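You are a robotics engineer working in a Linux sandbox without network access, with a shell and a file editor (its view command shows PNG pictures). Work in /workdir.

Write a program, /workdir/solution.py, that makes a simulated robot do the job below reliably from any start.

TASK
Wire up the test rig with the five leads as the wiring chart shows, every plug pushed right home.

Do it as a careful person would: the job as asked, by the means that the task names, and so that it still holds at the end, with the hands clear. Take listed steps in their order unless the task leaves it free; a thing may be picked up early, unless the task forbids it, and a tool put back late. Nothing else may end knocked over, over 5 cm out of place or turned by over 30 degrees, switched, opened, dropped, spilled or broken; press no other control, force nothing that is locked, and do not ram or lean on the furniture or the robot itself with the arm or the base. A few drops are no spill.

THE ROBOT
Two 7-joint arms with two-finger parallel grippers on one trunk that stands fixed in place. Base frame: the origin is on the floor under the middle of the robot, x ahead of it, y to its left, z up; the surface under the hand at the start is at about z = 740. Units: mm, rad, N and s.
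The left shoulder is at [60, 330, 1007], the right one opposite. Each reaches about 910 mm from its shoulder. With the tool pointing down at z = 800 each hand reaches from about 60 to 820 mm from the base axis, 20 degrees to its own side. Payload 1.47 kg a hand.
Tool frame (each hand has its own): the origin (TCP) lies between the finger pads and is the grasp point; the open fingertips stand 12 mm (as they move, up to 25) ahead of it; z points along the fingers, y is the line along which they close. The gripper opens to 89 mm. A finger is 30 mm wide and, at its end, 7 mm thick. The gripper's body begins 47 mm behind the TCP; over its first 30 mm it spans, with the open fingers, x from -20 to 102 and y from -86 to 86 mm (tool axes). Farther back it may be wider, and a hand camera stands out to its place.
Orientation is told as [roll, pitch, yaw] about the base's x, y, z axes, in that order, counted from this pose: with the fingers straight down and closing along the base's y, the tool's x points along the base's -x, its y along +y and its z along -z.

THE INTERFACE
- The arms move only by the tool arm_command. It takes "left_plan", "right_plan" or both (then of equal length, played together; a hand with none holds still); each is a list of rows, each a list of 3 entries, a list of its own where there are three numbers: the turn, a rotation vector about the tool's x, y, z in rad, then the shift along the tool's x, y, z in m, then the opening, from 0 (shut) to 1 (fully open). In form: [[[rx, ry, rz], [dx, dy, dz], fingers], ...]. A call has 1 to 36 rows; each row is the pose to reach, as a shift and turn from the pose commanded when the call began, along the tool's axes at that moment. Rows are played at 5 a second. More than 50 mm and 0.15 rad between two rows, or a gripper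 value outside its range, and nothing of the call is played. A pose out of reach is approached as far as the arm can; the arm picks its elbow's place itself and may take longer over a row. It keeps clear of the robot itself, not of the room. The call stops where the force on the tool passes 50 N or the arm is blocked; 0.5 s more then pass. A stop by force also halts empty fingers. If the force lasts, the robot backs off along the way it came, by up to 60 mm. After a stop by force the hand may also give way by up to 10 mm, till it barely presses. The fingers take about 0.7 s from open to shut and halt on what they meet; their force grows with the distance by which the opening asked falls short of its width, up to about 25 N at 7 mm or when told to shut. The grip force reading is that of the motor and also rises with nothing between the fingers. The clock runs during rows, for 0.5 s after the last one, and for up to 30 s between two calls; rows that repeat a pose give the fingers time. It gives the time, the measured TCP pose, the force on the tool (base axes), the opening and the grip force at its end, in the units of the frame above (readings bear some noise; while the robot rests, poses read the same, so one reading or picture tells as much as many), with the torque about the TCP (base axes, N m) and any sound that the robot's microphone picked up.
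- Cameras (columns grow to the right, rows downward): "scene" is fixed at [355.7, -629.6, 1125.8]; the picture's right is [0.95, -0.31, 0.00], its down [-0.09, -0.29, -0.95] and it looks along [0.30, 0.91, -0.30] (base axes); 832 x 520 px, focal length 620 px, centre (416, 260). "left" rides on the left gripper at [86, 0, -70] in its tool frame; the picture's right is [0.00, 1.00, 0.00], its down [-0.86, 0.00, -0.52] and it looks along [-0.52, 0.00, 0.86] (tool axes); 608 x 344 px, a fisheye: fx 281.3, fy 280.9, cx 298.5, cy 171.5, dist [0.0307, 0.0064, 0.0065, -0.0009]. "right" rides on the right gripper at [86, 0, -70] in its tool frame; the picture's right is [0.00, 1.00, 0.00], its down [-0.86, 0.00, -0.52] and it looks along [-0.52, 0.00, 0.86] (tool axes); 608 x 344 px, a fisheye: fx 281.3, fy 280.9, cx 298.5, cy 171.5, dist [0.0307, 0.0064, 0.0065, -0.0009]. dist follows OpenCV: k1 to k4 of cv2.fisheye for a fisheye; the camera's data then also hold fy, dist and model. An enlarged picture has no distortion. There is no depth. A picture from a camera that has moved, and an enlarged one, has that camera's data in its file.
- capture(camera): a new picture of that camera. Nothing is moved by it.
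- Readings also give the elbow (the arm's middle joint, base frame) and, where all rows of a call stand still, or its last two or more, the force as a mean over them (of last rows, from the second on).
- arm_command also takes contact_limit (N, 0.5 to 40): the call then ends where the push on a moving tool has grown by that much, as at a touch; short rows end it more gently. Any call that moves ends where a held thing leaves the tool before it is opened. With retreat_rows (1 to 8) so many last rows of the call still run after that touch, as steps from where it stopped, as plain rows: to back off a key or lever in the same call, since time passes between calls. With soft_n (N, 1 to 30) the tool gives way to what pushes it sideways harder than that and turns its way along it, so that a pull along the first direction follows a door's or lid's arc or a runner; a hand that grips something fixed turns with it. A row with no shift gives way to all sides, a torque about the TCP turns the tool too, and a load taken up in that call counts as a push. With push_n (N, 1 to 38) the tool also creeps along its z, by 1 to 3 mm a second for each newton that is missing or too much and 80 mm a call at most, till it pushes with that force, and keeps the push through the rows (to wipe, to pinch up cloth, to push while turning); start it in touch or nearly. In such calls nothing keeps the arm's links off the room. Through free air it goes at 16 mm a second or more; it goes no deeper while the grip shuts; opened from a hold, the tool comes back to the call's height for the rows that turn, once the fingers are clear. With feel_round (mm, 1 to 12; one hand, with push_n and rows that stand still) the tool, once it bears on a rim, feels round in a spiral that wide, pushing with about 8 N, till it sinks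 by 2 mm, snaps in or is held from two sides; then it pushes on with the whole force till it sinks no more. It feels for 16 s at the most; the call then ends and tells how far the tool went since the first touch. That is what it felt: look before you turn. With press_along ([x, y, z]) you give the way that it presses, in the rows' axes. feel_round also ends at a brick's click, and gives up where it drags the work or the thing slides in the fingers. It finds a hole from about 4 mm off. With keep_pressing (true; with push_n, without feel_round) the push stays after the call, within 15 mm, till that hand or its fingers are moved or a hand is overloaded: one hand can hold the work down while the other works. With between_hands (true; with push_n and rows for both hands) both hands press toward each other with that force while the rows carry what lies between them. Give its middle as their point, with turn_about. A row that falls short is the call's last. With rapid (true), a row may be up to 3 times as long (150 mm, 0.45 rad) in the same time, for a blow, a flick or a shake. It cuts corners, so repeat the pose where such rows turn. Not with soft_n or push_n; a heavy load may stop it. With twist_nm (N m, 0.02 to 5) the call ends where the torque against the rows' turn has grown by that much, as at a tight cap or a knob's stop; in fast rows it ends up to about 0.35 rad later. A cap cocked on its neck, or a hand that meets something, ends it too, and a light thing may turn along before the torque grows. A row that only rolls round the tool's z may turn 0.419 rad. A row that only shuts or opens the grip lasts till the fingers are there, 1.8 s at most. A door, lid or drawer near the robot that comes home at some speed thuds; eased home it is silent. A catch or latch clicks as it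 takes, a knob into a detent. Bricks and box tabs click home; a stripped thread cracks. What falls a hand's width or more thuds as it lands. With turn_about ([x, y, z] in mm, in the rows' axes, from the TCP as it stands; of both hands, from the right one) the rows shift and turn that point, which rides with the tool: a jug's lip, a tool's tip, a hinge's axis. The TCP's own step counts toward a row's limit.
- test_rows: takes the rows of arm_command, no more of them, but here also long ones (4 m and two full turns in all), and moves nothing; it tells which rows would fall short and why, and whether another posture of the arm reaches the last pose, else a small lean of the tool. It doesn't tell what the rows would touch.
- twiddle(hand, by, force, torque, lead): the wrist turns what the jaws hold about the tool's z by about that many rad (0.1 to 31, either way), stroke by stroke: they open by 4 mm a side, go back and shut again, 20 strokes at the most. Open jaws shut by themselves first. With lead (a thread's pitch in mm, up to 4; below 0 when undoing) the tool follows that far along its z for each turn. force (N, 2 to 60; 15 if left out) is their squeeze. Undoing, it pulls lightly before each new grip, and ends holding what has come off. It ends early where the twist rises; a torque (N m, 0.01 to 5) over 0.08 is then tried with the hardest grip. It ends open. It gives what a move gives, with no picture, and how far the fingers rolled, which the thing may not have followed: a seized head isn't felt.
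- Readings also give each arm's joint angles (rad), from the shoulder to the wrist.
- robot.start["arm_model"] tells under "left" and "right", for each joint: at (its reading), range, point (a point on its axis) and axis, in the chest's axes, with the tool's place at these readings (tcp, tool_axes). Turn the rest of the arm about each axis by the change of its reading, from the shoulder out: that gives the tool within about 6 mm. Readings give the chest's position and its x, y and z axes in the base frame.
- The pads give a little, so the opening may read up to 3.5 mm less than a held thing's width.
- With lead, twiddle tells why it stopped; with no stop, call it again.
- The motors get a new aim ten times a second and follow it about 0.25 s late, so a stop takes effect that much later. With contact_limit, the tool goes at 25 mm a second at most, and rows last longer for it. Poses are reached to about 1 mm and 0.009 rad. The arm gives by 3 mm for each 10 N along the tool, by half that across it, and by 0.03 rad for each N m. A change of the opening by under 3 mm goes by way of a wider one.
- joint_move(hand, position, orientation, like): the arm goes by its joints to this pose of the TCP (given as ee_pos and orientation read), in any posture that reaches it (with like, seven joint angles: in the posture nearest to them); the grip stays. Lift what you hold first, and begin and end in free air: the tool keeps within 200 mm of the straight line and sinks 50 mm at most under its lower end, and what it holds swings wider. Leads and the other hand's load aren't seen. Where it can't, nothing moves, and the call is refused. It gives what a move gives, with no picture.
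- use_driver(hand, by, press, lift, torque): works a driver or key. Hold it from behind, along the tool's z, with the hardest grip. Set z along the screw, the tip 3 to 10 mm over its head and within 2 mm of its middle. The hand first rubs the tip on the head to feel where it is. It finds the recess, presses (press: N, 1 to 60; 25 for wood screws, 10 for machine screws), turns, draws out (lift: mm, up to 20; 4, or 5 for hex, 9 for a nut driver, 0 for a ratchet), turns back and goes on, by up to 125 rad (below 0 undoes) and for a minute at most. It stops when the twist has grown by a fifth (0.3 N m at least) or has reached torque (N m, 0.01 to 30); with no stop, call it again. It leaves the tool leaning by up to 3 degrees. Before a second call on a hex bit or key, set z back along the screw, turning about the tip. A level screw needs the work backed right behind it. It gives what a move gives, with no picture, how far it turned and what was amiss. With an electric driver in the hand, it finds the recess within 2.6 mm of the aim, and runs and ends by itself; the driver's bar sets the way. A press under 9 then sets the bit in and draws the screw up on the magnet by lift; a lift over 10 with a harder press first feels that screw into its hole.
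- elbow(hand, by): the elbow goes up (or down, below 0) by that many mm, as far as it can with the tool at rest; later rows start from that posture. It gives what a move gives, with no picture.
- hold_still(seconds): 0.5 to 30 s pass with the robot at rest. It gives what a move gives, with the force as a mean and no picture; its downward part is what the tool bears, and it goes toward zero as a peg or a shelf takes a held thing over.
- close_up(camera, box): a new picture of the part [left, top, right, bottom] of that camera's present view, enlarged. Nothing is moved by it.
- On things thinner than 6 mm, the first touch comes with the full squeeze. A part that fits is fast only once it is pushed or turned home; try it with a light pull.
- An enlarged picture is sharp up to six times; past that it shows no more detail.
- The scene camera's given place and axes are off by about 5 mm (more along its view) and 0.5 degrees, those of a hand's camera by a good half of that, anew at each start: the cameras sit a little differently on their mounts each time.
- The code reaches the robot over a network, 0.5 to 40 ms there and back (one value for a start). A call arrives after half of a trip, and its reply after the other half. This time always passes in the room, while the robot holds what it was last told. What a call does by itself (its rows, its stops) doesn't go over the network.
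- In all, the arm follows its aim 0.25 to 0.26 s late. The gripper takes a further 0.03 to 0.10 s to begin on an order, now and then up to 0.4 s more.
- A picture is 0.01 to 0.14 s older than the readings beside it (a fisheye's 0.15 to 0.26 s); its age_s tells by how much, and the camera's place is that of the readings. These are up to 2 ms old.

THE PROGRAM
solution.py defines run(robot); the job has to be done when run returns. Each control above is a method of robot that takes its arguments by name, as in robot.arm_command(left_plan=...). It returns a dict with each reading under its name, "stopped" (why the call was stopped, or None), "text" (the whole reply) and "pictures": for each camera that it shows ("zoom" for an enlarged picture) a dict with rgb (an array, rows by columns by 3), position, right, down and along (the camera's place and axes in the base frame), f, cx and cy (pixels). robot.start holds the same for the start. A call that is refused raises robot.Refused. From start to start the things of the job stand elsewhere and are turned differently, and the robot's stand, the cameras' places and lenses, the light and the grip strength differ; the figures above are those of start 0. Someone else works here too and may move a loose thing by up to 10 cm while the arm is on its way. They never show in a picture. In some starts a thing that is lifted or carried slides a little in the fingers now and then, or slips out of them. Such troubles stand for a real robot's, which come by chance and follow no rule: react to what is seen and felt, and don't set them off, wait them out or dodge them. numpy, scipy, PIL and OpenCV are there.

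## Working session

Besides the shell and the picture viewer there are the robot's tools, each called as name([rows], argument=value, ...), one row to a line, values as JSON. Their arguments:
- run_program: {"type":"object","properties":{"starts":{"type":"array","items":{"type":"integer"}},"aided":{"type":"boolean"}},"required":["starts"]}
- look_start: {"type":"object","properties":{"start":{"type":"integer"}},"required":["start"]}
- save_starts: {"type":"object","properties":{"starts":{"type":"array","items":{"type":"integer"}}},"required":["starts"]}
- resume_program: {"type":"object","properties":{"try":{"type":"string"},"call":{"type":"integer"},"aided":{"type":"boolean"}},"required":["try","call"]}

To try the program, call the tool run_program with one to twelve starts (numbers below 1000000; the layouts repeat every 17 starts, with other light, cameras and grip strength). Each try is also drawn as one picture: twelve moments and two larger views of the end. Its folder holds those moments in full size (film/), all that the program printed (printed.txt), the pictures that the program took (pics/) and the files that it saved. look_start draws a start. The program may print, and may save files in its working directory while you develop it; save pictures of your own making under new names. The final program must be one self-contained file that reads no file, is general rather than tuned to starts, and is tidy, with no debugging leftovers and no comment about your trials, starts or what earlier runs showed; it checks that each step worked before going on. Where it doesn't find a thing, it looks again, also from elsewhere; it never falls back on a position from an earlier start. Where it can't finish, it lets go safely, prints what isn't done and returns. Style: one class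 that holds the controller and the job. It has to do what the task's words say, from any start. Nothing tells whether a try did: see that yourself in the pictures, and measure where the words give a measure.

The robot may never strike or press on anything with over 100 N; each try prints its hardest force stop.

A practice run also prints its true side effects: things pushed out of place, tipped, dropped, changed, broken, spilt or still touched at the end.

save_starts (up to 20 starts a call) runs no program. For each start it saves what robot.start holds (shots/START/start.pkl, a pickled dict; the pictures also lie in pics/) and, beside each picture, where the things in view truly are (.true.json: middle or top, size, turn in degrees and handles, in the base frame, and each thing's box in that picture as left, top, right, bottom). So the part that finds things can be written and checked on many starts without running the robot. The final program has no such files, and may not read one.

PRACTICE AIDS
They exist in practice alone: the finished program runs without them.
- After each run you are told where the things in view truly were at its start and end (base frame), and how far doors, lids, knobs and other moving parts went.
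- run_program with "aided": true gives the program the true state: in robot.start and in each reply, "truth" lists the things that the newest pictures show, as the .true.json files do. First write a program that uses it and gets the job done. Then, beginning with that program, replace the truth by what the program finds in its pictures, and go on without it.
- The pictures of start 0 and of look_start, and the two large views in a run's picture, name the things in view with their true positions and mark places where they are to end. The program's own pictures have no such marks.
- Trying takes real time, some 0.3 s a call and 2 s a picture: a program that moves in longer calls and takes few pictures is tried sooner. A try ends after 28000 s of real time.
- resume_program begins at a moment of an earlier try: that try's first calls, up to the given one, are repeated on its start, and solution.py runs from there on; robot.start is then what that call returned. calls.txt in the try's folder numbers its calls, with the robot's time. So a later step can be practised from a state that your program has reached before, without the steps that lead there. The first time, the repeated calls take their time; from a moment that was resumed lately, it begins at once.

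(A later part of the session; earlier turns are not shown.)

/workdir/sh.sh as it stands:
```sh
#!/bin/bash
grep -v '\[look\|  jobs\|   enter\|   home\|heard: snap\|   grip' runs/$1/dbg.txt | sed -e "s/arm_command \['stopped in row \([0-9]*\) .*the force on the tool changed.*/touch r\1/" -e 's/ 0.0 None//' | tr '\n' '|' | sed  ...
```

run_program(starts=[6,57,74,5,15,16,69,70,72,1,2,4], aided=true)

```text
start 6: the program ran to its end; ended at 974 s after 507 calls; force stops 0; side effects: none; picture: runs/025_start6/film.png
truly, at the start (base frame, mm): red power lead middle [368.0, 340.0, 744.0]; yellow power plug middle [435.0, 406.0, 746.0], turned -65.0 degrees; yellow power plug middle [459.0, 353.0, 747.0], turned -60.0 degrees; red power lead middle [351.0, -4.0, 743.0]; yellow power plug middle [431.0, 45.0, 746.0], turned -78.0 degrees; yellow power plug middle [444.0, -17.0, 746.0], turned -78.0 degrees; black motor lead middle [359.0, 286.0, 745.0]; orange motor plug middle [456.0, 289.0, 746.0], turned -104.0 degrees; orange motor plug middle [424.0, 226.0, 746.0], turned -109.0 degrees; blue signal lead middle [425.0, 241.0, 743.0]; white signal plug middle [509.0, 277.0, 746.0], turned -88.0 degrees; white signal plug middle [512.0, 213.0, 746.0], turned -88.0 degrees; blue signal lead middle [388.0, -113.0, 743.0]; white signal plug middle [466.0, -65.0, 746.0], turned -79.0 degrees; white signal plug middle [478.0, -128.0, 746.0], turned -79.0 degrees; propeller duct middle [480.0, -303.0, 753.0], turned -90.0 degrees
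truly, at the end (base frame, mm): red power lead middle [458.0, 359.0, 771.0]; yellow power plug middle [543.0, 307.0, 774.0], turned 90.0 degrees; yellow power plug middle [543.0, 411.0, 774.0], turned 90.0 degrees; red power lead middle [456.0, 234.0, 764.0]; yellow power plug middle [544.0, 265.0, 774.0], turned -90.0 degrees; yellow power plug middle [543.0, 203.0, 774.0], turned -90.0 degrees; black motor lead middle [459.0, 109.0, 761.0]; orange motor plug middle [541.0, 161.0, 774.0], turned -90.0 degrees; orange motor plug middle [541.0, 57.0, 774.0], turned -90.0 degrees; blue signal lead middle [460.0, 57.0, 765.0]; white signal plug middle [542.0, 119.0, 774.0], turned -90.0 degrees; white signal plug middle [542.0, -5.0, 774.0], turned -90.0 degrees; blue signal lead middle [456.0, -120.0, 764.0]; white signal plug middle [542.0, -89.0, 774.0], turned -90.0 degrees; white signal plug middle [541.0, -151.0, 774.0], turned -90.0 degrees; drone camera middle [365.0, -460.0, 751.0], turned -180.0 degrees
wired 10 looks 96

start 57: the program ran to its end; ended at 1473 s after 792 calls; force stops 0; side effects: none; picture: runs/025_start57/film.png
truly, at the start (base frame, mm): red power lead middle [368.0, 340.0, 744.0]; yellow power plug middle [435.0, 406.0, 746.0], turned -65.0 degrees; yellow power plug middle [459.0, 353.0, 747.0], turned -60.0 degrees; red power lead middle [351.0, -4.0, 743.0]; yellow power plug middle [431.0, 45.0, 746.0], turned -78.0 degrees; yellow power plug middle [444.0, -18.0, 746.0], turned -78.0 degrees; black motor lead middle [359.0, 285.0, 745.0]; orange motor plug middle [456.0, 289.0, 746.0], turned -104.0 degrees; orange motor plug middle [424.0, 226.0, 746.0], turned -109.0 degrees; blue signal lead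 middle [425.0, 241.0, 743.0]; white signal plug middle [509.0, 277.0, 746.0], turned -88.0 degrees; white signal plug middle [512.0, 213.0, 746.0], turned -88.0 degrees; blue signal lead middle [388.0, -113.0, 743.0]; white signal plug middle [466.0, -65.0, 746.0], turned -79.0 degrees; white signal plug middle [478.0, -128.0, 746.0], turned -79.0 degrees; propeller duct middle [480.0, -303.0, 753.0], turned -90.0 degrees
truly, at the end (base frame, mm): red power lead middle [458.0, 361.0, 771.0]; yellow power plug middle [544.0, 307.0, 774.0], turned 90.0 degrees; yellow power plug middle [544.0, 411.0, 774.0], turned 90.0 degrees; red power lead middle [456.0, 234.0, 764.0]; yellow power plug middle [544.0, 265.0, 774.0], turned -90.0 degrees; yellow power plug middle [544.0, 203.0, 774.0], turned -90.0 degrees; black motor lead middle [459.0, 108.0, 761.0]; orange motor plug middle [542.0, 161.0, 774.0], turned -90.0 degrees; orange motor plug middle [542.0, 57.0, 774.0], turned -90.0 degrees; blue signal lead middle [456.0, -120.0, 764.0]; white signal plug middle [542.0, -89.0, 774.0], turned -90.0 degrees; white signal plug middle [541.0, -151.0, 774.0], turned -90.0 degrees; blue signal lead middle [460.0, 57.0, 765.0]; white signal plug middle [542.0, 119.0, 774.0], turned -90.0 degrees; white signal plug middle [542.0, -5.0, 774.0], turned -90.0 degrees; drone camera middle [365.0, -460.0, 751.0], turned 180.0 degrees
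wired 10 looks 150

start 74: the program ran to its end; ended at 1506 s after 685 calls; force stops 5, the hardest at 50 N; side effects: none; picture: runs/025_start74/film.png
truly, at the start (base frame, mm): red power lead middle [368.0, 340.0, 744.0]; yellow power plug middle [435.0, 406.0, 746.0], turned -65.0 degrees; yellow power plug middle [459.0, 353.0, 747.0], turned -60.0 degrees; red power lead middle [351.0, -4.0, 743.0]; yellow power plug middle [431.0, 45.0, 746.0], turned -78.0 degrees; yellow power plug middle [444.0, -17.0, 746.0], turned -78.0 degrees; black motor lead middle [359.0, 286.0, 745.0]; orange motor plug middle [456.0, 289.0, 746.0], turned -104.0 degrees; orange motor plug middle [424.0, 226.0, 746.0], turned -109.0 degrees; blue signal lead middle [425.0, 241.0, 743.0]; white signal plug middle [509.0, 277.0, 746.0], turned -88.0 degrees; white signal plug middle [512.0, 213.0, 746.0], turned -88.0 degrees; blue signal lead middle [388.0, -113.0, 743.0]; white signal plug middle [466.0, -65.0, 746.0], turned -79.0 degrees; white signal plug middle [478.0, -128.0, 746.0], turned -79.0 degrees; propeller duct middle [480.0, -303.0, 753.0], turned -90.0 degrees
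truly, at the end (base frame, mm): red power lead middle [458.0, 359.0, 763.0]; yellow power plug middle [543.0, 411.0, 774.0], turned -90.0 degrees; yellow power plug middle [543.0, 307.0, 774.0], turned -90.0 degrees; red power lead middle [457.0, 234.0, 761.0]; yellow power plug middle [544.0, 265.0, 774.0], turned -90.0 degrees; yellow power plug middle [543.0, 203.0, 774.0], turned -90.0 degrees; black motor lead middle [459.0, 109.0, 760.0]; orange motor plug middle [541.0, 161.0, 774.0], turned -90.0 degrees; orange motor plug middle [541.0, 57.0, 774.0], turned -90.0 degrees; blue signal lead middle [460.0, 57.0, 764.0]; white signal plug middle [542.0, 119.0, 774.0], turned -90.0 degrees; white signal plug middle [542.0, -5.0, 774.0], turned -90.0 degrees; blue signal lead middle [456.0, -120.0, 765.0]; white signal plug middle [541.0, -89.0, 774.0], turned -90.0 degrees; white signal plug middle [541.0, -151.0, 774.0], turned -90.0 degrees; drone camera middle [365.0, -460.0, 751.0], turned -180.0 degrees
wired 10 looks 128

start 5: the program ran to its end; ended at 728 s after 391 calls; force stops 0; side effects: none; picture: runs/025_start5/film.png
truly, at the start (base frame, mm): red power lead middle [371.0, 327.0, 744.0]; yellow power plug middle [456.0, 367.0, 746.0], turned -85.0 degrees; yellow power plug middle [461.0, 302.0, 747.0], turned -85.0 degrees; red power lead middle [470.0, 83.0, 748.0]; yellow power plug middle [562.0, 105.0, 746.0], turned -104.0 degrees; yellow power plug middle [547.0, 43.0, 747.0], turned -103.0 degrees; black motor lead middle [454.0, 310.0, 743.0]; orange motor plug middle [541.0, 339.0, 746.0], turned -92.0 degrees; orange motor plug middle [539.0, 275.0, 746.0], turned -92.0 degrees; blue signal lead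 middle [394.0, 165.0, 743.0]; white signal plug middle [476.0, 206.0, 746.0], turned -84.0 degrees; white signal plug middle [483.0, 142.0, 746.0], turned -84.0 degrees; blue signal lead middle [383.0, 65.0, 743.0]; white signal plug middle [474.0, 56.0, 746.0], turned -117.0 degrees; white signal plug middle [446.0, -2.0, 746.0], turned -116.0 degrees; propeller duct middle [530.0, -253.0, 753.0], turned -90.0 degrees
truly, at the end (base frame, mm): red power lead middle [508.0, 409.0, 764.0]; yellow power plug middle [594.0, 461.0, 774.0], turned -90.0 degrees; yellow power plug middle [594.0, 357.0, 774.0], turned -90.0 degrees; red power lead middle [509.0, 273.0, 773.0]; yellow power plug middle [594.0, 315.0, 774.0], turned -90.0 degrees; yellow power plug middle [594.0, 253.0, 774.0], turned -90.0 degrees; black motor lead middle [508.0, 159.0, 763.0]; orange motor plug middle [592.0, 211.0, 774.0], turned -90.0 degrees; orange motor plug middle [591.0, 107.0, 774.0], turned -90.0 degrees; blue signal lead middle [506.0, -70.0, 764.0]; white signal plug middle [592.0, -39.0, 774.0], turned -90.0 degrees; white signal plug middle [591.0, -101.0, 774.0], turned -90.0 degrees; blue signal lead middle [510.0, 107.0, 766.0]; white signal plug middle [592.0, 169.0, 774.0], turned -90.0 degrees; white signal plug middle [592.0, 45.0, 774.0], turned -90.0 degrees; drone camera middle [415.0, -410.0, 751.0], turned 180.0 degrees
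wired 10 looks 76

start 15: the program ran to its end; ended at 768 s after 440 calls; force stops 0; side effects: none; picture: runs/025_start15/film.png
truly, at the start (base frame, mm): red power lead middle [423.0, 398.0, 743.0]; yellow power plug middle [506.0, 441.0, 746.0], turned -82.0 degrees; yellow power plug middle [515.0, 378.0, 746.0], turned -82.0 degrees; red power lead middle [371.0, 140.0, 743.0]; yellow power plug middle [452.0, 187.0, 747.0], turned -80.0 degrees; yellow power plug middle [464.0, 124.0, 746.0], turned -80.0 degrees; black motor lead middle [458.0, 307.0, 743.0]; orange motor plug middle [543.0, 341.0, 746.0], turned -89.0 degrees; orange motor plug middle [545.0, 277.0, 746.0], turned -89.0 degrees; blue signal lead middle [454.0, 171.0, 743.0]; white signal plug middle [529.0, 224.0, 746.0], turned -75.0 degrees; white signal plug middle [545.0, 162.0, 746.0], turned -75.0 degrees; blue signal lead middle [415.0, -106.0, 743.0]; white signal plug middle [476.0, -38.0, 746.0], turned -63.0 degrees; white signal plug middle [506.0, -94.0, 746.0], turned -62.0 degrees; propeller duct middle [530.0, -253.0, 753.0], turned -90.0 degrees
truly, at the end (base frame, mm): red power lead middle [506.0, 284.0, 764.0]; yellow power plug middle [594.0, 315.0, 774.0], turned -90.0 degrees; yellow power plug middle [594.0, 253.0, 774.0], turned -90.0 degrees; red power lead middle [508.0, 409.0, 763.0]; yellow power plug middle [594.0, 461.0, 774.0], turned -90.0 degrees; yellow power plug middle [594.0, 357.0, 774.0], turned -90.0 degrees; black motor lead middle [508.0, 159.0, 766.0]; orange motor plug middle [592.0, 211.0, 774.0], turned -90.0 degrees; orange motor plug middle [592.0, 107.0, 774.0], turned -90.0 degrees; blue signal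 lead middle [510.0, 107.0, 764.0]; white signal plug middle [592.0, 169.0, 774.0], turned -90.0 degrees; white signal plug middle [591.0, 45.0, 774.0], turned -90.0 degrees; blue signal lead middle [506.0, -70.0, 765.0]; white signal plug middle [592.0, -39.0, 774.0], turned -90.0 degrees; white signal plug middle [591.0, -101.0, 774.0], turned -90.0 degrees; drone camera middle [415.0, -410.0, 751.0], turned 180.0 degrees
wired 10 looks 87

start 16: the program ran to its end; ended at 1525 s after 712 calls; force stops 0; side effects: none; picture: runs/025_start16/film.png
truly, at the start (base frame, mm): red power lead middle [445.0, 391.0, 743.0]; yellow power plug middle [539.0, 399.0, 746.0], turned -105.0 degrees; yellow power plug middle [522.0, 337.0, 746.0], turned -105.0 degrees; red power lead middle [399.0, 69.0, 743.0]; yellow power plug middle [476.0, 123.0, 747.0], turned -75.0 degrees; yellow power plug middle [492.0, 60.0, 747.0], turned -74.0 degrees; black motor lead middle [437.0, 240.0, 743.0]; orange motor plug middle [520.0, 280.0, 746.0], turned -84.0 degrees; orange motor plug middle [526.0, 217.0, 746.0], turned -84.0 degrees; blue signal lead middle [462.0, 133.0, 743.0]; white signal plug middle [541.0, 172.0, 746.0], turned -92.0 degrees; white signal plug middle [539.0, 108.0, 746.0], turned -92.0 degrees; blue signal lead middle [441.0, 10.0, 744.0]; white signal plug middle [532.0, 2.0, 746.0], turned -116.0 degrees; white signal plug middle [505.0, -56.0, 746.0], turned -115.0 degrees; flight controller middle [468.0, -310.0, 744.0], turned 0.0 degrees
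truly, at the end (base frame, mm): red power lead middle [445.0, 393.0, 743.0]; yellow power plug middle [539.0, 399.0, 746.0], turned -106.0 degrees; yellow power plug middle [519.0, 334.0, 746.0], turned -108.0 degrees; red power lead middle [557.0, 231.0, 762.0]; yellow power plug middle [644.0, 265.0, 774.0], turned -90.0 degrees; yellow power plug middle [644.0, 203.0, 774.0], turned -90.0 degrees; black motor lead middle [559.0, 109.0, 762.0]; orange motor plug middle [642.0, 161.0, 774.0], turned -90.0 degrees; orange motor plug middle [642.0, 57.0, 774.0], turned -90.0 degrees; blue signal lead middle [542.0, 73.0, 755.0]; white signal plug middle [642.0, 119.0, 774.0], turned -90.0 degrees; white signal plug middle [592.0, -12.0, 746.0], turned -127.0 degrees; blue signal lead middle [557.0, -113.0, 766.0]; white signal plug middle [641.0, -89.0, 774.0], turned -90.0 degrees; white signal plug middle [641.0, -151.0, 774.0], turned -90.0 degrees; drone camera middle [465.0, -460.0, 751.0], turned 180.0 degrees
wired 7 looks 126

start 69: the program ran to its end; ended at 702 s after 378 calls; force stops 0; side effects: none; picture: runs/025_start69/film.png
truly, at the start (base frame, mm): red power lead middle [471.0, 366.0, 743.0]; yellow power plug middle [534.0, 435.0, 746.0], turned -62.0 degrees; yellow power plug middle [564.0, 378.0, 746.0], turned -62.0 degrees; red power lead middle [484.0, -26.0, 743.0]; yellow power plug middle [546.0, 44.0, 746.0], turned -62.0 degrees; yellow power plug middle [577.0, -12.0, 746.0], turned -61.0 degrees; black motor lead middle [480.0, 252.0, 743.0]; orange motor plug middle [559.0, 299.0, 746.0], turned -80.0 degrees; orange motor plug middle [570.0, 236.0, 746.0], turned -80.0 degrees; blue signal lead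 middle [455.0, 106.0, 743.0]; white signal plug middle [513.0, 177.0, 746.0], turned -60.0 degrees; white signal plug middle [546.0, 122.0, 746.0], turned -60.0 degrees; blue signal lead middle [459.0, -174.0, 743.0]; white signal plug middle [528.0, -114.0, 746.0], turned -69.0 degrees; white signal plug middle [551.0, -174.0, 746.0], turned -69.0 degrees; flight controller middle [468.0, -310.0, 744.0], turned 0.0 degrees
truly, at the end (base frame, mm): red power lead middle [558.0, 359.0, 764.0]; yellow power plug middle [644.0, 411.0, 774.0], turned -90.0 degrees; yellow power plug middle [644.0, 307.0, 774.0], turned -90.0 degrees; red power lead middle [556.0, 234.0, 764.0]; yellow power plug middle [644.0, 265.0, 774.0], turned -90.0 degrees; yellow power plug middle [644.0, 203.0, 774.0], turned -90.0 degrees; black motor lead middle [558.0, 109.0, 763.0]; orange motor plug middle [642.0, 161.0, 774.0], turned -90.0 degrees; orange motor plug middle [641.0, 57.0, 774.0], turned -90.0 degrees; blue signal lead middle [560.0, 57.0, 766.0]; white signal plug middle [642.0, 119.0, 774.0], turned -90.0 degrees; white signal plug middle [642.0, -5.0, 774.0], turned -90.0 degrees; blue signal lead middle [556.0, -120.0, 765.0]; white signal plug middle [641.0, -89.0, 774.0], turned -90.0 degrees; white signal plug middle [641.0, -151.0, 774.0], turned -90.0 degrees; drone camera middle [465.0, -460.0, 751.0], turned 180.0 degrees
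wired 10 looks 74

start 70: the program ran to its end; ended at 764 s after 431 calls; force stops 0; side effects: none; picture: runs/025_start70/film.png
truly, at the start (base frame, mm): red power lead middle [566.0, 449.0, 743.0]; yellow power plug middle [660.0, 454.0, 746.0], turned -107.0 degrees; yellow power plug middle [641.0, 393.0, 746.0], turned -107.0 degrees; red power lead middle [521.0, 8.0, 743.0]; yellow power plug middle [613.0, 20.0, 746.0], turned -102.0 degrees; yellow power plug middle [600.0, -42.0, 746.0], turned -103.0 degrees; black motor lead middle [504.0, 213.0, 743.0]; orange motor plug middle [574.0, 272.0, 746.0], turned -71.0 degrees; orange motor plug middle [595.0, 212.0, 746.0], turned -71.0 degrees; blue signal lead middle [528.0, 90.0, 743.0]; white signal plug middle [614.0, 127.0, 746.0], turned -86.0 degrees; white signal plug middle [613.0, 67.0, 746.0], turned -83.0 degrees; blue signal lead middle [558.0, -157.0, 743.0]; white signal plug middle [644.0, -123.0, 746.0], turned -89.0 degrees; white signal plug middle [645.0, -187.0, 746.0], turned -89.0 degrees; flight controller middle [518.0, -310.0, 744.0], turned 0.0 degrees
truly, at the end (base frame, mm): red power lead middle [608.0, 359.0, 764.0]; yellow power plug middle [694.0, 411.0, 774.0], turned -90.0 degrees; yellow power plug middle [694.0, 307.0, 774.0], turned -90.0 degrees; red power lead middle [607.0, 234.0, 760.0]; yellow power plug middle [694.0, 265.0, 774.0], turned -90.0 degrees; yellow power plug middle [694.0, 203.0, 774.0], turned -90.0 degrees; black motor lead middle [608.0, 109.0, 765.0]; orange motor plug middle [692.0, 161.0, 774.0], turned -90.0 degrees; orange motor plug middle [691.0, 57.0, 774.0], turned -90.0 degrees; blue signal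 lead middle [610.0, 56.0, 762.0]; white signal plug middle [692.0, 119.0, 774.0], turned -90.0 degrees; white signal plug middle [692.0, -5.0, 774.0], turned -90.0 degrees; blue signal lead middle [606.0, -120.0, 764.0]; white signal plug middle [692.0, -89.0, 774.0], turned -90.0 degrees; white signal plug middle [691.0, -151.0, 774.0], turned -90.0 degrees; drone camera middle [515.0, -460.0, 751.0], turned 180.0 degrees
wired 10 looks 87

start 72: the program ran to its end; ended at 625 s after 370 calls; force stops 0; side effects: none; picture: runs/025_start72/film.png
truly, at the start (base frame, mm): red power lead middle [371.0, 320.0, 743.0]; yellow power plug middle [446.0, 377.0, 746.0], turned -73.0 degrees; yellow power plug middle [465.0, 316.0, 746.0], turned -73.0 degrees; red power lead middle [448.0, -1.0, 743.0]; yellow power plug middle [540.0, 17.0, 746.0], turned -99.0 degrees; yellow power plug middle [530.0, -46.0, 746.0], turned -99.0 degrees; black motor lead middle [413.0, 201.0, 743.0]; orange motor plug middle [477.0, 266.0, 746.0], turned -65.0 degrees; orange motor plug middle [504.0, 208.0, 746.0], turned -65.0 degrees; blue signal lead middle [441.0, 119.0, 743.0]; white signal plug middle [523.0, 159.0, 746.0], turned -85.0 degrees; white signal plug middle [529.0, 95.0, 746.0], turned -85.0 degrees; blue signal lead middle [360.0, -95.0, 743.0]; white signal plug middle [450.0, -79.0, 746.0], turned -100.0 degrees; white signal plug middle [439.0, -142.0, 746.0], turned -100.0 degrees; flight controller middle [418.0, -310.0, 744.0], turned 0.0 degrees
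truly, at the end (base frame, mm): red power lead middle [509.0, 359.0, 759.0]; yellow power plug middle [593.0, 411.0, 774.0], turned -90.0 degrees; yellow power plug middle [593.0, 307.0, 774.0], turned -90.0 degrees; red power lead middle [507.0, 234.0, 762.0]; yellow power plug middle [594.0, 265.0, 774.0], turned -90.0 degrees; yellow power plug middle [593.0, 203.0, 774.0], turned -90.0 degrees; black motor lead middle [508.0, 109.0, 764.0]; orange motor plug middle [591.0, 161.0, 774.0], turned -90.0 degrees; orange motor plug middle [591.0, 57.0, 774.0], turned -90.0 degrees; blue signal lead middle [510.0, 57.0, 761.0]; white signal plug middle [591.0, 119.0, 774.0], turned -90.0 degrees; white signal plug middle [591.0, -5.0, 774.0], turned -90.0 degrees; blue signal lead middle [506.0, -120.0, 764.0]; white signal plug middle [591.0, -89.0, 774.0], turned -90.0 degrees; white signal plug middle [591.0, -151.0, 774.0], turned -90.0 degrees; drone camera middle [415.0, -460.0, 751.0], turned 180.0 degrees
wired 10 looks 76

start 1: the program ran to its end; ended at 765 s after 431 calls; force stops 0; side effects: none; picture: runs/025_start1/film.png
truly, at the start (base frame, mm): red power lead middle [471.0, 366.0, 743.0]; yellow power plug middle [534.0, 435.0, 746.0], turned -62.0 degrees; yellow power plug middle [564.0, 379.0, 746.0], turned -62.0 degrees; red power lead middle [484.0, -26.0, 743.0]; yellow power plug middle [546.0, 44.0, 746.0], turned -62.0 degrees; yellow power plug middle [577.0, -12.0, 746.0], turned -61.0 degrees; black motor lead middle [480.0, 253.0, 743.0]; orange motor plug middle [559.0, 299.0, 746.0], turned -80.0 degrees; orange motor plug middle [570.0, 236.0, 746.0], turned -80.0 degrees; blue signal lead middle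 [455.0, 106.0, 743.0]; white signal plug middle [513.0, 177.0, 746.0], turned -60.0 degrees; white signal plug middle [546.0, 122.0, 746.0], turned -60.0 degrees; blue signal lead middle [459.0, -174.0, 743.0]; white signal plug middle [528.0, -114.0, 746.0], turned -69.0 degrees; white signal plug middle [551.0, -173.0, 746.0], turned -69.0 degrees
truly, at the end (base frame, mm): red power lead middle [558.0, 359.0, 764.0]; yellow power plug middle [644.0, 411.0, 774.0], turned -90.0 degrees; yellow power plug middle [644.0, 307.0, 774.0], turned -90.0 degrees; red power lead middle [556.0, 234.0, 763.0]; yellow power plug middle [643.0, 265.0, 774.0], turned -90.0 degrees; yellow power plug middle [643.0, 203.0, 774.0], turned -90.0 degrees; black motor lead middle [558.0, 109.0, 763.0]; orange motor plug middle [641.0, 161.0, 774.0], turned -90.0 degrees; orange motor plug middle [641.0, 57.0, 774.0], turned -90.0 degrees; blue signal lead middle [560.0, 57.0, 766.0]; white signal plug middle [642.0, 119.0, 774.0], turned -90.0 degrees; white signal plug middle [642.0, -5.0, 774.0], turned -90.0 degrees; blue signal lead middle [556.0, -120.0, 765.0]; white signal plug middle [642.0, -89.0, 774.0], turned -90.0 degrees; white signal plug middle [642.0, -151.0, 774.0], turned -90.0 degrees; drone camera middle [465.0, -460.0, 751.0], turned -180.0 degrees
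wired 10 looks 83

start 2: the program ran to its end; ended at 639 s after 363 calls; force stops 0; side effects: none; picture: runs/025_start2/film.png
truly, at the start (base frame, mm): red power lead middle [566.0, 449.0, 743.0]; yellow power plug middle [660.0, 454.0, 746.0], turned -107.0 degrees; yellow power plug middle [641.0, 393.0, 746.0], turned -107.0 degrees; red power lead middle [521.0, 8.0, 743.0]; yellow power plug middle [613.0, 20.0, 746.0], turned -102.0 degrees; yellow power plug middle [600.0, -42.0, 746.0], turned -103.0 degrees; black motor lead middle [504.0, 213.0, 743.0]; orange motor plug middle [574.0, 272.0, 746.0], turned -71.0 degrees; orange motor plug middle [595.0, 212.0, 746.0], turned -71.0 degrees; blue signal lead middle [528.0, 90.0, 743.0]; white signal plug middle [614.0, 127.0, 746.0], turned -86.0 degrees; white signal plug middle [613.0, 67.0, 746.0], turned -83.0 degrees; blue signal lead middle [558.0, -157.0, 743.0]; white signal plug middle [644.0, -123.0, 746.0], turned -89.0 degrees; white signal plug middle [645.0, -187.0, 746.0], turned -89.0 degrees
truly, at the end (base frame, mm): red power lead middle [609.0, 359.0, 761.0]; yellow power plug middle [694.0, 411.0, 774.0], turned -90.0 degrees; yellow power plug middle [694.0, 307.0, 774.0], turned -90.0 degrees; red power lead middle [608.0, 233.0, 760.0]; yellow power plug middle [694.0, 265.0, 774.0], turned -90.0 degrees; yellow power plug middle [694.0, 203.0, 774.0], turned -90.0 degrees; black motor lead middle [608.0, 109.0, 765.0]; orange motor plug middle [691.0, 161.0, 774.0], turned -90.0 degrees; orange motor plug middle [691.0, 57.0, 774.0], turned -90.0 degrees; blue signal lead middle [610.0, 56.0, 763.0]; white signal plug middle [692.0, 119.0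, 774.0], turned -90.0 degrees; white signal plug middle [692.0, -5.0, 774.0], turned -90.0 degrees; blue signal lead middle [606.0, -120.0, 764.0]; white signal plug middle [692.0, -89.0, 774.0], turned -90.0 degrees; white signal plug middle [691.0, -151.0, 774.0], turned -90.0 degrees; drone camera middle [515.0, -460.0, 751.0], turned 180.0 degrees
wired 10 looks 75

start 4: the program ran to its end; ended at 651 s after 372 calls; force stops 0; side effects: none; picture: runs/025_start4/film.png
truly, at the start (base frame, mm): red power lead middle [371.0, 320.0, 743.0]; yellow power plug middle [446.0, 377.0, 746.0], turned -73.0 degrees; yellow power plug middle [465.0, 316.0, 746.0], turned -73.0 degrees; red power lead middle [448.0, -1.0, 743.0]; yellow power plug middle [540.0, 17.0, 746.0], turned -99.0 degrees; yellow power plug middle [530.0, -46.0, 746.0], turned -99.0 degrees; black motor lead middle [413.0, 201.0, 743.0]; orange motor plug middle [477.0, 266.0, 746.0], turned -65.0 degrees; orange motor plug middle [504.0, 208.0, 746.0], turned -65.0 degrees; blue signal lead middle [441.0, 119.0, 743.0]; white signal plug middle [523.0, 159.0, 746.0], turned -85.0 degrees; white signal plug middle [529.0, 95.0, 746.0], turned -85.0 degrees; blue signal lead middle [360.0, -95.0, 743.0]; white signal plug middle [450.0, -79.0, 746.0], turned -100.0 degrees; white signal plug middle [439.0, -142.0, 746.0], turned -100.0 degrees; flight controller middle [418.0, -310.0, 744.0], turned 0.0 degrees
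truly, at the end (base frame, mm): red power lead middle [508.0, 359.0, 764.0]; yellow power plug middle [594.0, 411.0, 774.0], turned -90.0 degrees; yellow power plug middle [594.0, 307.0, 774.0], turned -90.0 degrees; red power lead middle [506.0, 234.0, 763.0]; yellow power plug middle [594.0, 265.0, 774.0], turned -90.0 degrees; yellow power plug middle [594.0, 203.0, 774.0], turned -90.0 degrees; black motor lead middle [508.0, 109.0, 765.0]; orange motor plug middle [592.0, 161.0, 774.0], turned -90.0 degrees; orange motor plug middle [591.0, 57.0, 774.0], turned -90.0 degrees; blue signal lead middle [510.0, 57.0, 763.0]; white signal plug middle [592.0, 119.0, 774.0], turned -90.0 degrees; white signal plug middle [591.0, -5.0, 774.0], turned -90.0 degrees; blue signal lead middle [506.0, -120.0, 765.0]; white signal plug middle [592.0, -89.0, 774.0], turned -90.0 degrees; white signal plug middle [591.0, -151.0, 774.0], turned -90.0 degrees; drone camera middle [415.0, -460.0, 751.0], turned 180.0 degrees
wired 10 looks 76
```

```bash
cd /workdir; grep -c Trouble runs/025_*/dbg.txt; grep -il "leant" runs/025_*/dbg.txt runs/025_*/calls.txt; ./sh.sh 025_start16 330 | sed -e 's/| socket [^|]*//g'
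```

```text
runs/025_start1/dbg.txt:1
runs/025_start15/dbg.txt:1
runs/025_start16/dbg.txt:1
runs/025_start2/dbg.txt:0
runs/025_start4/dbg.txt:0
runs/025_start5/dbg.txt:0
runs/025_start57/dbg.txt:2
runs/025_start6/dbg.txt:2
runs/025_start69/dbg.txt:0
runs/025_start70/dbg.txt:2
runs/025_start72/dbg.txt:0
runs/025_start74/dbg.txt:19
t 105.0 p(-117,-10,-15)(-133,-72,-15) s(-121,-406,-26)(-148,-465,-25)<p0.5 p(-180,-289,14)(-164,-353,16)<s0.5 s(-113,-238,-2)(-115,-302,-1)<p1.0 m(-134,-131,5)(-128,-194,5)| plan 13.7 MOVE right signal [-148. -465.] -> RADIO OUT None expect [ -96. -417.] 
t 177.3 s(-64,-405,46)(W) p(-117,-10,-15)(-133,-72,-15) p(-187,-324,72)(-109,-429,63) s(-113,-238,2)(-115,-303,4)<p1.0 m(-134,-131,5)(-128,-194,5)| plan 12.7 MOVE left signal [ -65. -405.] -> AUX 2 None expect [ -13. -562.] 
t 213.5 p(-117,-10,-15)(-133,-72,-15) s(-113,-239,2)(-115,-303,4)<p1.0 p(-187,-323,72)(-50,-482,12) m(-134,-131,5)(-128,-194,6)| plan 11.3 MOVE left signal [-113. -239.] -> DATA 0.0 expect [ -40. -362.] 
t 268.5 s(W)(-55,-349,-2) p(-117,-10,-15)(-133,-72,-15) p(-147,-362,63)(-55,-485,18) m(-134,-131,5)(-127,-195,6)| plan 23.9 MOVE left motor [-128. -195.] -> [-190. -235.] None expect [-174. -131.] 
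t 297.3 s(W)(-55,-349,-2) p(-116,-10,-15)(-133,-72,-15) p(-147,-362,64)(-55,-485,18) m(-137,-132,0)(-185,-236,-27)| plan 22.9 MOVE left signal [ -13. -292.] -> [-63. -40.] 0.0 expect [ -63. -110.] | > 318.7 168 arm_command ['heard: pop']
t 388.7 p(-117,-10,-15)(-134,-72,-15)<s1.0 p(-147,-361,64)(-55,-484,18) s(-64,-40,-9)(-92,-91,-2) m(-137,-132,0)(-185,-236,-27)| plan 8.1 MOVE left power [-147. -362.] -> FUSE OUT None expect [ -76. -291.] 
t 438.8 p(W)(-41,-246,-11) p(-116,-10,-15)(-133,-72,-15)<s1.0 s(-63,-40,-8)(-92,-91,-2) m(-136,-132,0)(-185,-236,-27)| plan 4.1 MOVE left power [ -42. -246.] -> POWER None expect [ -13. -146.] 
t 476.5 p(-116,-10,-15)(-133,-72,-15)<s1.0 s(-64,-40,-8)(-92,-91,-2) m(-137,-132,1)(-185,-236,-27)| plan 4.0 MOVE left motor [-185. -236.] -> MOTOR IN 0.0 expect [ -40. -284.] 
t 550.0 m(-49,-281,14)(W) p(-117,-10,-15)(-133,-72,-15)<s1.0 s(-64,-41,-9)(-92,-91,-2)| plan 2.8 MOVE left motor [ -49. -281.] -> MOTOR None expect [ -13. -354.] 
t 584.9 p(-117,-10,-15)(-133,-72,-15)<s1.0 s(-64,-41,-9)(-92,-91,-2)| plan 2.7 plan 12.0 MOVE left signal [-64. -41.] -> [-63. -40.] 0.0 expect [ -63. -110.] | > 624.9 321 touch r7
t 649.6 p(-117,-11,-15)(-133,-72,-15)<s1.0 s(-66,-41,-7)(-91,-64,27)| plan 11.8 plan 21.1 MOVE left signal [-66. -41.] -> [-63. -40.] 0.0 expect [ -63. -110.] | > 668.2 339 touch r7| > 690.7 348 touch r8
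t 715.4 p(-117,-10,-15)(-136,-73,-16)<s1.0 s(-66,-41,-9)(-94,-78,7)| plan 2.8 plan 12.0 MOVE left signal [-67. -41.] -> [-63. -40.] 0.0 expect [ -63. -110.] 
t 780.1 p(-117,-10,-15)(-136,-74,-17)<s1.0 s(-65,-40,-6)(-90,-74,15)| plan 8.3 plan 13.0 MOVE left signal [-90. -75.] -> [-63. -90.] 0.0 expect [-63. -20.] | locate 0.77 1.0 6.939091907354623 [ 0. 0.22 -0.03]| > 820.5 400 touch r8
t 844.7 p(-117,-10,-15)(-136,-74,-17)<s1.0 s(-59,-57,-17)(-61,-90,1)| plan 8.3 plan 17.2 MOVE left signal [-59. -57.] -> [-65. -17.] None expect [-64. -91.] 
t 893.3 p(-116,-10,-15)(-136,-74,-17)<s1.0 s(-65,-17,-1)(-61,-89,-3)| plan 3.3 plan 11.0 MOVE left signal [-62. -89.] -> [-63. -90.] 0.0 expect [-63. -20.] | > 934.3 448 touch r8
t 959.8 p(-116,-10,-16)(-137,-74,-17)<s1.0 s(-58,-41,-5)(-62,-90,0)| plan 4.1 plan 12.5 MOVE left signal [-62. -91.] -> [-63. -90.] 0.0 expect [-63. -20.] | > 1000.7 474 touch r8
t 1025.6 p(-116,-10,-15)(-137,-74,-17)<s1.0 s(-96,-40,5)(-63,-91,5)| plan 8.1 plan 11.5 MOVE left signal [-64. -92.] -> [-63. -90.] 0.0 expect [-63. -20.] 
t 1091.7 p(-116,-10,-15)(-136,-74,-17)<s1.0 s(-61,-55,-13)(-63,-91,1)| plan 6.8 plan 15.1 MOVE left signal [-62. -55.] -> [-65. -15.] None expect [-64. -92.] | > 1115.3 522 touch r4
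t 1139.5 p(-116,-10,-15)(-136,-74,-17)<s1.0 s(-65,-16,-1)(-62,-90,-5)| plan 3.8 plan 15.6 MOVE left signal [-62. -90.] -> [-63. -90.] 0.0 expect [-63. -20.] | > 1181.0 548 touch r8
t 1205.6 p(-116,-10,-15)(-136,-74,-17)<s1.0 s(-99,-41,5)(-64,-91,6)| plan 7.4 plan 14.7 MOVE left signal [-65. -91.] -> [-63. -90.] 0.0 expect [-63. -20.] | > 1245.7 574 touch r8
t 1270.7 p(-116,-10,-15)(-136,-74,-17)<s1.0 s(-60,-54,-12)(-62,-91,1)| plan 10.2 plan 19.8 MOVE left signal [-61. -55.] -> DATA 55.0 expect [ -73. -384.] 
t 1346.9 s(W)(-93,-376,-42) p(-116,-10,-15)(-136,-74,-17)| plan 12.5 MOVE left signal [ -13. -292.] -> DATA 110.0 expect [-106. -406.] | > 1360.4 627 arm_command ['heard: pop']
t 1476.1 s(W)(-105,-402,-59) p(-116,-10,-15)(-136,-74,-17)| plan 5.7 MOVE right signal [-106. -403.] -> SPEED None expect [ -13. -292.] | > 1513.8 704 touch r3|Trouble: the signal plug sits badly in the fingers|Not done: 12 V - FUSE IN, FUSE OUT - POWER, MOTOR - MOTOR IN, DATA - SPEED, AUX 2 - RADIO OUT|
```

```bash
cd /workdir; for s in 6 57; do echo == $s; ./sh.sh 025_start$s 330 | sed -e 's/| socket [^|]*//g'; echo; done
```

```text
== 6
t 101.4 s(-86,-476,12)(-73,-540,12) p(-124,-366,11)(-111,-429,11) p(-120,-7,24)(-95,-60,30)<m0.5 s(-43,-134,2)(-40,-198,1)<m1.0 m(-97,-120,-14)(-128,-183,-19)<p0.5| plan 13.2 MOVE left motor [ -98. -121.] -> MOTOR 0.0 expect [ -40. -320.] | > 123.0 61 touch r7
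t 179.5 m(W)(-74,-220,92) p(-124,-366,11)(-111,-429,11) s(-86,-476,12)(-73,-540,12) p(-103,-119,83)(-122,-136,130) s(-42,-136,0)(-40,-197,-2)<p1.0| plan 26.0 MOVE left power [-124. -367.] -> [-190. -367.] None expect [-168. -429.] 
t 207.4 m(W)(-74,-220,92) s(-86,-476,11)(-73,-540,12) p(-103,-119,83)(-122,-136,130) s(-42,-136,0)(-40,-197,-3)<p1.0 p(-188,-367,0)(-182,-425,3)| plan 25.3 MOVE left motor [ -13. -250.] -> [ -63. -290.] 0.0 expect [ -63. -360.] | > 222.9 112 arm_command ['heard: pop']
t 254.7 s(-86,-476,11)(-74,-540,11) m(-61,-288,-3)(-72,-335,6) p(-103,-119,83)(-122,-136,130) s(-42,-136,0)(-40,-197,-3)<p1.0 p(-188,-367,0)(-182,-426,3)| plan 12.6 MOVE left cable [ -74. -245.] -> [-208. -66.] 0.0 expect [-80. -92.] 0.5| > 275.8 132 touch r7|Trouble: the fingers did not shut on the cable plug alone
t 307.0 s(-86,-476,12)(-73,-540,12) p(-188,-367,0)(-182,-425,3) m(-62,-289,-3)(-72,-335,5) p(-102,-124,82)(-126,-139,140) s(-42,-136,0)(-41,-197,-3)<p1.0| plan 13.3 MOVE left cable [ -95. -246.] -> [-199. -43.] 0.0 expect [-80. -92.] 0.4| > 329.3 155 touch r7|Trouble: the cable plug left the fingers
t 362.3 s(-86,-476,12)(-73,-540,12) m(-61,-289,-3)(-72,-335,6) p(-188,-367,0)(-182,-425,3) p(-103,-129,83)(-123,-146,139) s(-41,-136,0)(-40,-197,-2)<p1.0| plan 15.1 MOVE left cable [ -94. -251.] -> [-199. -43.] 0.0 expect [-80. -92.] 0.4| > 386.0 179 touch r7| > 408.0 187 touch r2
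t 436.6 s(-42,-136,2)(-40,-197,1) p(-93,-10,3)(-85,-61,16) s(-86,-476,12)(-74,-540,11) m(-62,-288,-4)(-72,-335,6) p(-188,-367,0)(-182,-425,3)| plan 6.6 MOVE left motor [ -62. -289.] -> MOTOR None expect [ -57. -350.] 
t 474.3 m(W)(-62,-339,-24) s(-86,-476,12)(-74,-540,12) p(-93,-10,3)(-85,-61,16) s(-42,-136,2)(-40,-197,2) p(-189,-367,0)(-183,-425,3)| plan 8.5 MOVE left motor [ -62. -339.] -> MOTOR IN None expect [ -13. -250.] 
t 510.8 p(-93,-10,3)(-85,-61,16) s(-86,-476,12)(-73,-540,12) s(-42,-136,2)(-40,-197,1) p(-188,-367,0)(-182,-425,3)| plan 3.9 MOVE left signal [ -42. -137.] -> DATA 110.0 expect [-106. -406.] 
t 573.1 s(W)(-107,-399,-54) p(-93,-10,3)(-85,-60,16) s(-86,-476,12)(-74,-540,12) p(-189,-367,0)(-183,-425,3)| plan 2.5 MOVE right signal [-108. -400.] -> SPEED None expect [ -13. -292.] 
t 637.2 p(-93,-10,3)(-85,-60,16) s(-86,-476,11)(-73,-539,11) p(-188,-367,0)(-182,-425,3)| plan 1.9 MOVE left power [-183. -426.] -> POWER 0.0 expect [ -40. -138.] 
t 712.8 p(-28,-147,1)(W) p(-93,-11,3)(-84,-61,16) s(-86,-476,12)(-74,-540,12)| plan 0.4 MOVE left power [ -28. -147.] -> FUSE OUT None expect [ -13. -208.] 
t 756.1 p(-93,-11,3)(-85,-61,16) s(-86,-476,12)(-74,-540,12)| plan 0.4 MOVE left power [-93. -11.] -> 12 V None expect [-65. -79.] 
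t 785.6 p(W)(-44,-77,-16) s(-86,-476,12)(-74,-540,12)| plan 0.2 MOVE left power [-44. -78.] -> FUSE IN None expect [-13. 0.] 
t 816.5 s(-86,-476,12)(-74,-540,12)| plan 0.2 MOVE right signal [ -74. -540.] -> RADIO OUT None expect [ -66. -458.] 
t 863.5 s(-81,-478,35)(W)| plan 0.0 MOVE left signal [ -82. -478.] -> AUX 2 None expect [ -13. -562.] | soc

== 57
t 94.6 s(-87,-476,11)(-74,-539,10) s(-43,-134,2)(-40,-197,2)<m1.0 p(-124,-366,11)(-111,-429,11) p(-119,-7,25)(-95,-60,30)<m0.5 m(-97,-120,-14)(-129,-183,-19)<p0.5| plan 13.2 MOVE left motor [ -97. -121.] -> MOTOR 0.0 expect [ -40. -320.] | > 115.6 59 touch r7
t 195.4 s(-87,-476,11)(-74,-539,11) p(-124,-366,11)(-111,-429,11) p(-100,-126,71)(-123,-133,114) s(-42,-135,0)(-40,-197,0)<p1.0 m(W)(-237,-385,-167?)| plan 27.9 MOVE left motor [ -13. -250.] -> MOTOR 0.0 expect [ -40. -320.] | > 219.1 105 arm_command ['heard: pop']
t 259.0 m(W)(-49,-321,-12) s(-86,-476,11)(-74,-539,11) p(-125,-370,15)(-111,-429,11) p(-101,-125,70)(-123,-136,115) s(-42,-135,0)(-41,-197,0)<p1.0| plan 20.5 MOVE left motor [ -49. -321.] -> MOTOR IN None expect [ -13. -250.] 
t 296.6 s(-87,-476,11)(-74,-539,11) p(-125,-370,15)(-111,-429,11) p(-101,-125,70)(-123,-136,115) s(-42,-135,0)(-41,-197,0)<p1.0| plan 20.1 plan 20.9 MOVE left cable [-120. -226.] -> [-176. -32.] 0.0 expect [-80. -92.] 0.30000000000000004| > 318.1 156 touch r7
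t 367.8 s(-42,-136,2)(-41,-197,1) p(-125,-370,15)(-111,-429,11) s(-87,-476,11)(-74,-539,11) p(-73,-10,9)(-69,-32,29?)| plan 15.8 MOVE left power [-126. -370.] -> [-190. -290.] None expect [-168. -429.] 
t 396.0 s(-87,-476,11)(-74,-539,11) s(-42,-136,2)(-41,-197,1) p(-189,-290,0)(-203,-379,-16) p(-73,-10,9)(-69,-32,29?)| plan 12.8 MOVE left cable [-174. -82.] -> [-189. -84.] 0.0 expect [-80. -92.] 0.6000000000000001| > 416.5 198 touch r7
t 440.9 s(-87,-476,11)(-74,-539,11) s(-42,-135,2)(-41,-197,1) p(-86,-75,-32)(-77,-112,-11) p(-189,-290,0)(-203,-379,-16)| plan 11.2 MOVE left signal [ -87. -477.] -> DATA None expect [ -88. -437.] 
t 488.5 s(W)(-103,-413,-56) s(-42,-135,2)(-41,-197,1) p(-86,-75,-32)(-77,-112,-11) p(-189,-290,0)(-203,-379,-16)| plan 10.8 MOVE right signal [-103. -413.] -> SPEED None expect [ -13. -292.] 
t 553.8 s(-42,-135,2)(-41,-197,1) p(-86,-75,-32)(-77,-112,-11) p(-189,-290,0)(-203,-379,-16)| plan 9.9 MOVE left signal [ -41. -198.] -> RADIO OUT 0.0 expect [ -40. -492.] 
t 617.4 s(-46,-489,14)(W) p(-86,-75,-32)(-76,-111,-11) p(-489,-294,163?)(-203,-379,-16)| plan 8.3 MOVE right signal [ -46. -490.] -> AUX 2 None expect [ -13. -562.] 
t 673.2 p(-86,-75,-32)(-76,-111,-11) p(-203,-379,-16)(-490,-295,163?)| plan 8.3 MOVE left power [-86. -76.] -> 12 V None expect [ -60. -128.] 
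t 712.4 p(W)(-70,-109,-39) p(-203,-379,-16)(-490,-295,163?)| plan 1.5 MOVE left power [ -71. -109.] -> FUSE IN None expect [-13. 0.] 
t 743.1 p(-203,-379,-16)(-490,-295,163?)| plan 1.5 MOVE left power [-203. -380.] -> FUSE OUT -16.0 expect [ -40. -200.] 
t 809.3 p(W)(-35,-76,10)| plan 8.0 MOVE left power [ -13. -146.] -> FUSE OUT -16.0 expect [ -40. -200.] | > 829.2 412 arm_command ['heard: pop']
t 930.0 p(W)(-38,-77,9)| plan 8.0 MOVE left power [ -13. -146.] -> FUSE OUT -16.0 expect [ -40. -200.] | > 941.0 480 arm_command ['heard: pop']
t 1042.4 p(W)(-34,-82,4)| plan 8.0 MOVE left power [ -13. -146.] -> FUSE OUT -16.0 expect [ -40. -200.] | > 1053.5 548 arm_command ['heard: pop']|Trouble: the power plug sits badly in the fingers
t 1171.1 p(-40,-72,4)(-53,-145,0)| plan 11.2 MOVE left power [ -54. -146.] -> [-190. -306.] None expect [-148. -161.] 
t 1198.0 p(-190,-189,23)(-189,-306,-1)| plan 1.3 MOVE left power [-189. -306.] -> POWER -16.0 expect [ -40. -154.] | > 1220.7 640 arm_command ['stopped in row 10 (left hand): the held thing left the tool; the commanded pose is now the']|Trouble: the left arm was stopped: stopped in row 10 (left hand): the held thing left the too
t 1314.0 p(-190,-190,23)(-175,-285,8)| plan 1.7 MOVE left power [-175. -285.] -> POWER -16.0 expect [ -40. -154.] 
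t 1374.2 p(-25,-159,-7)(W)| plan 1.4 MOVE left power [ -26. -160.] -> FUSE OUT None expect [ -13. -208.] 
```

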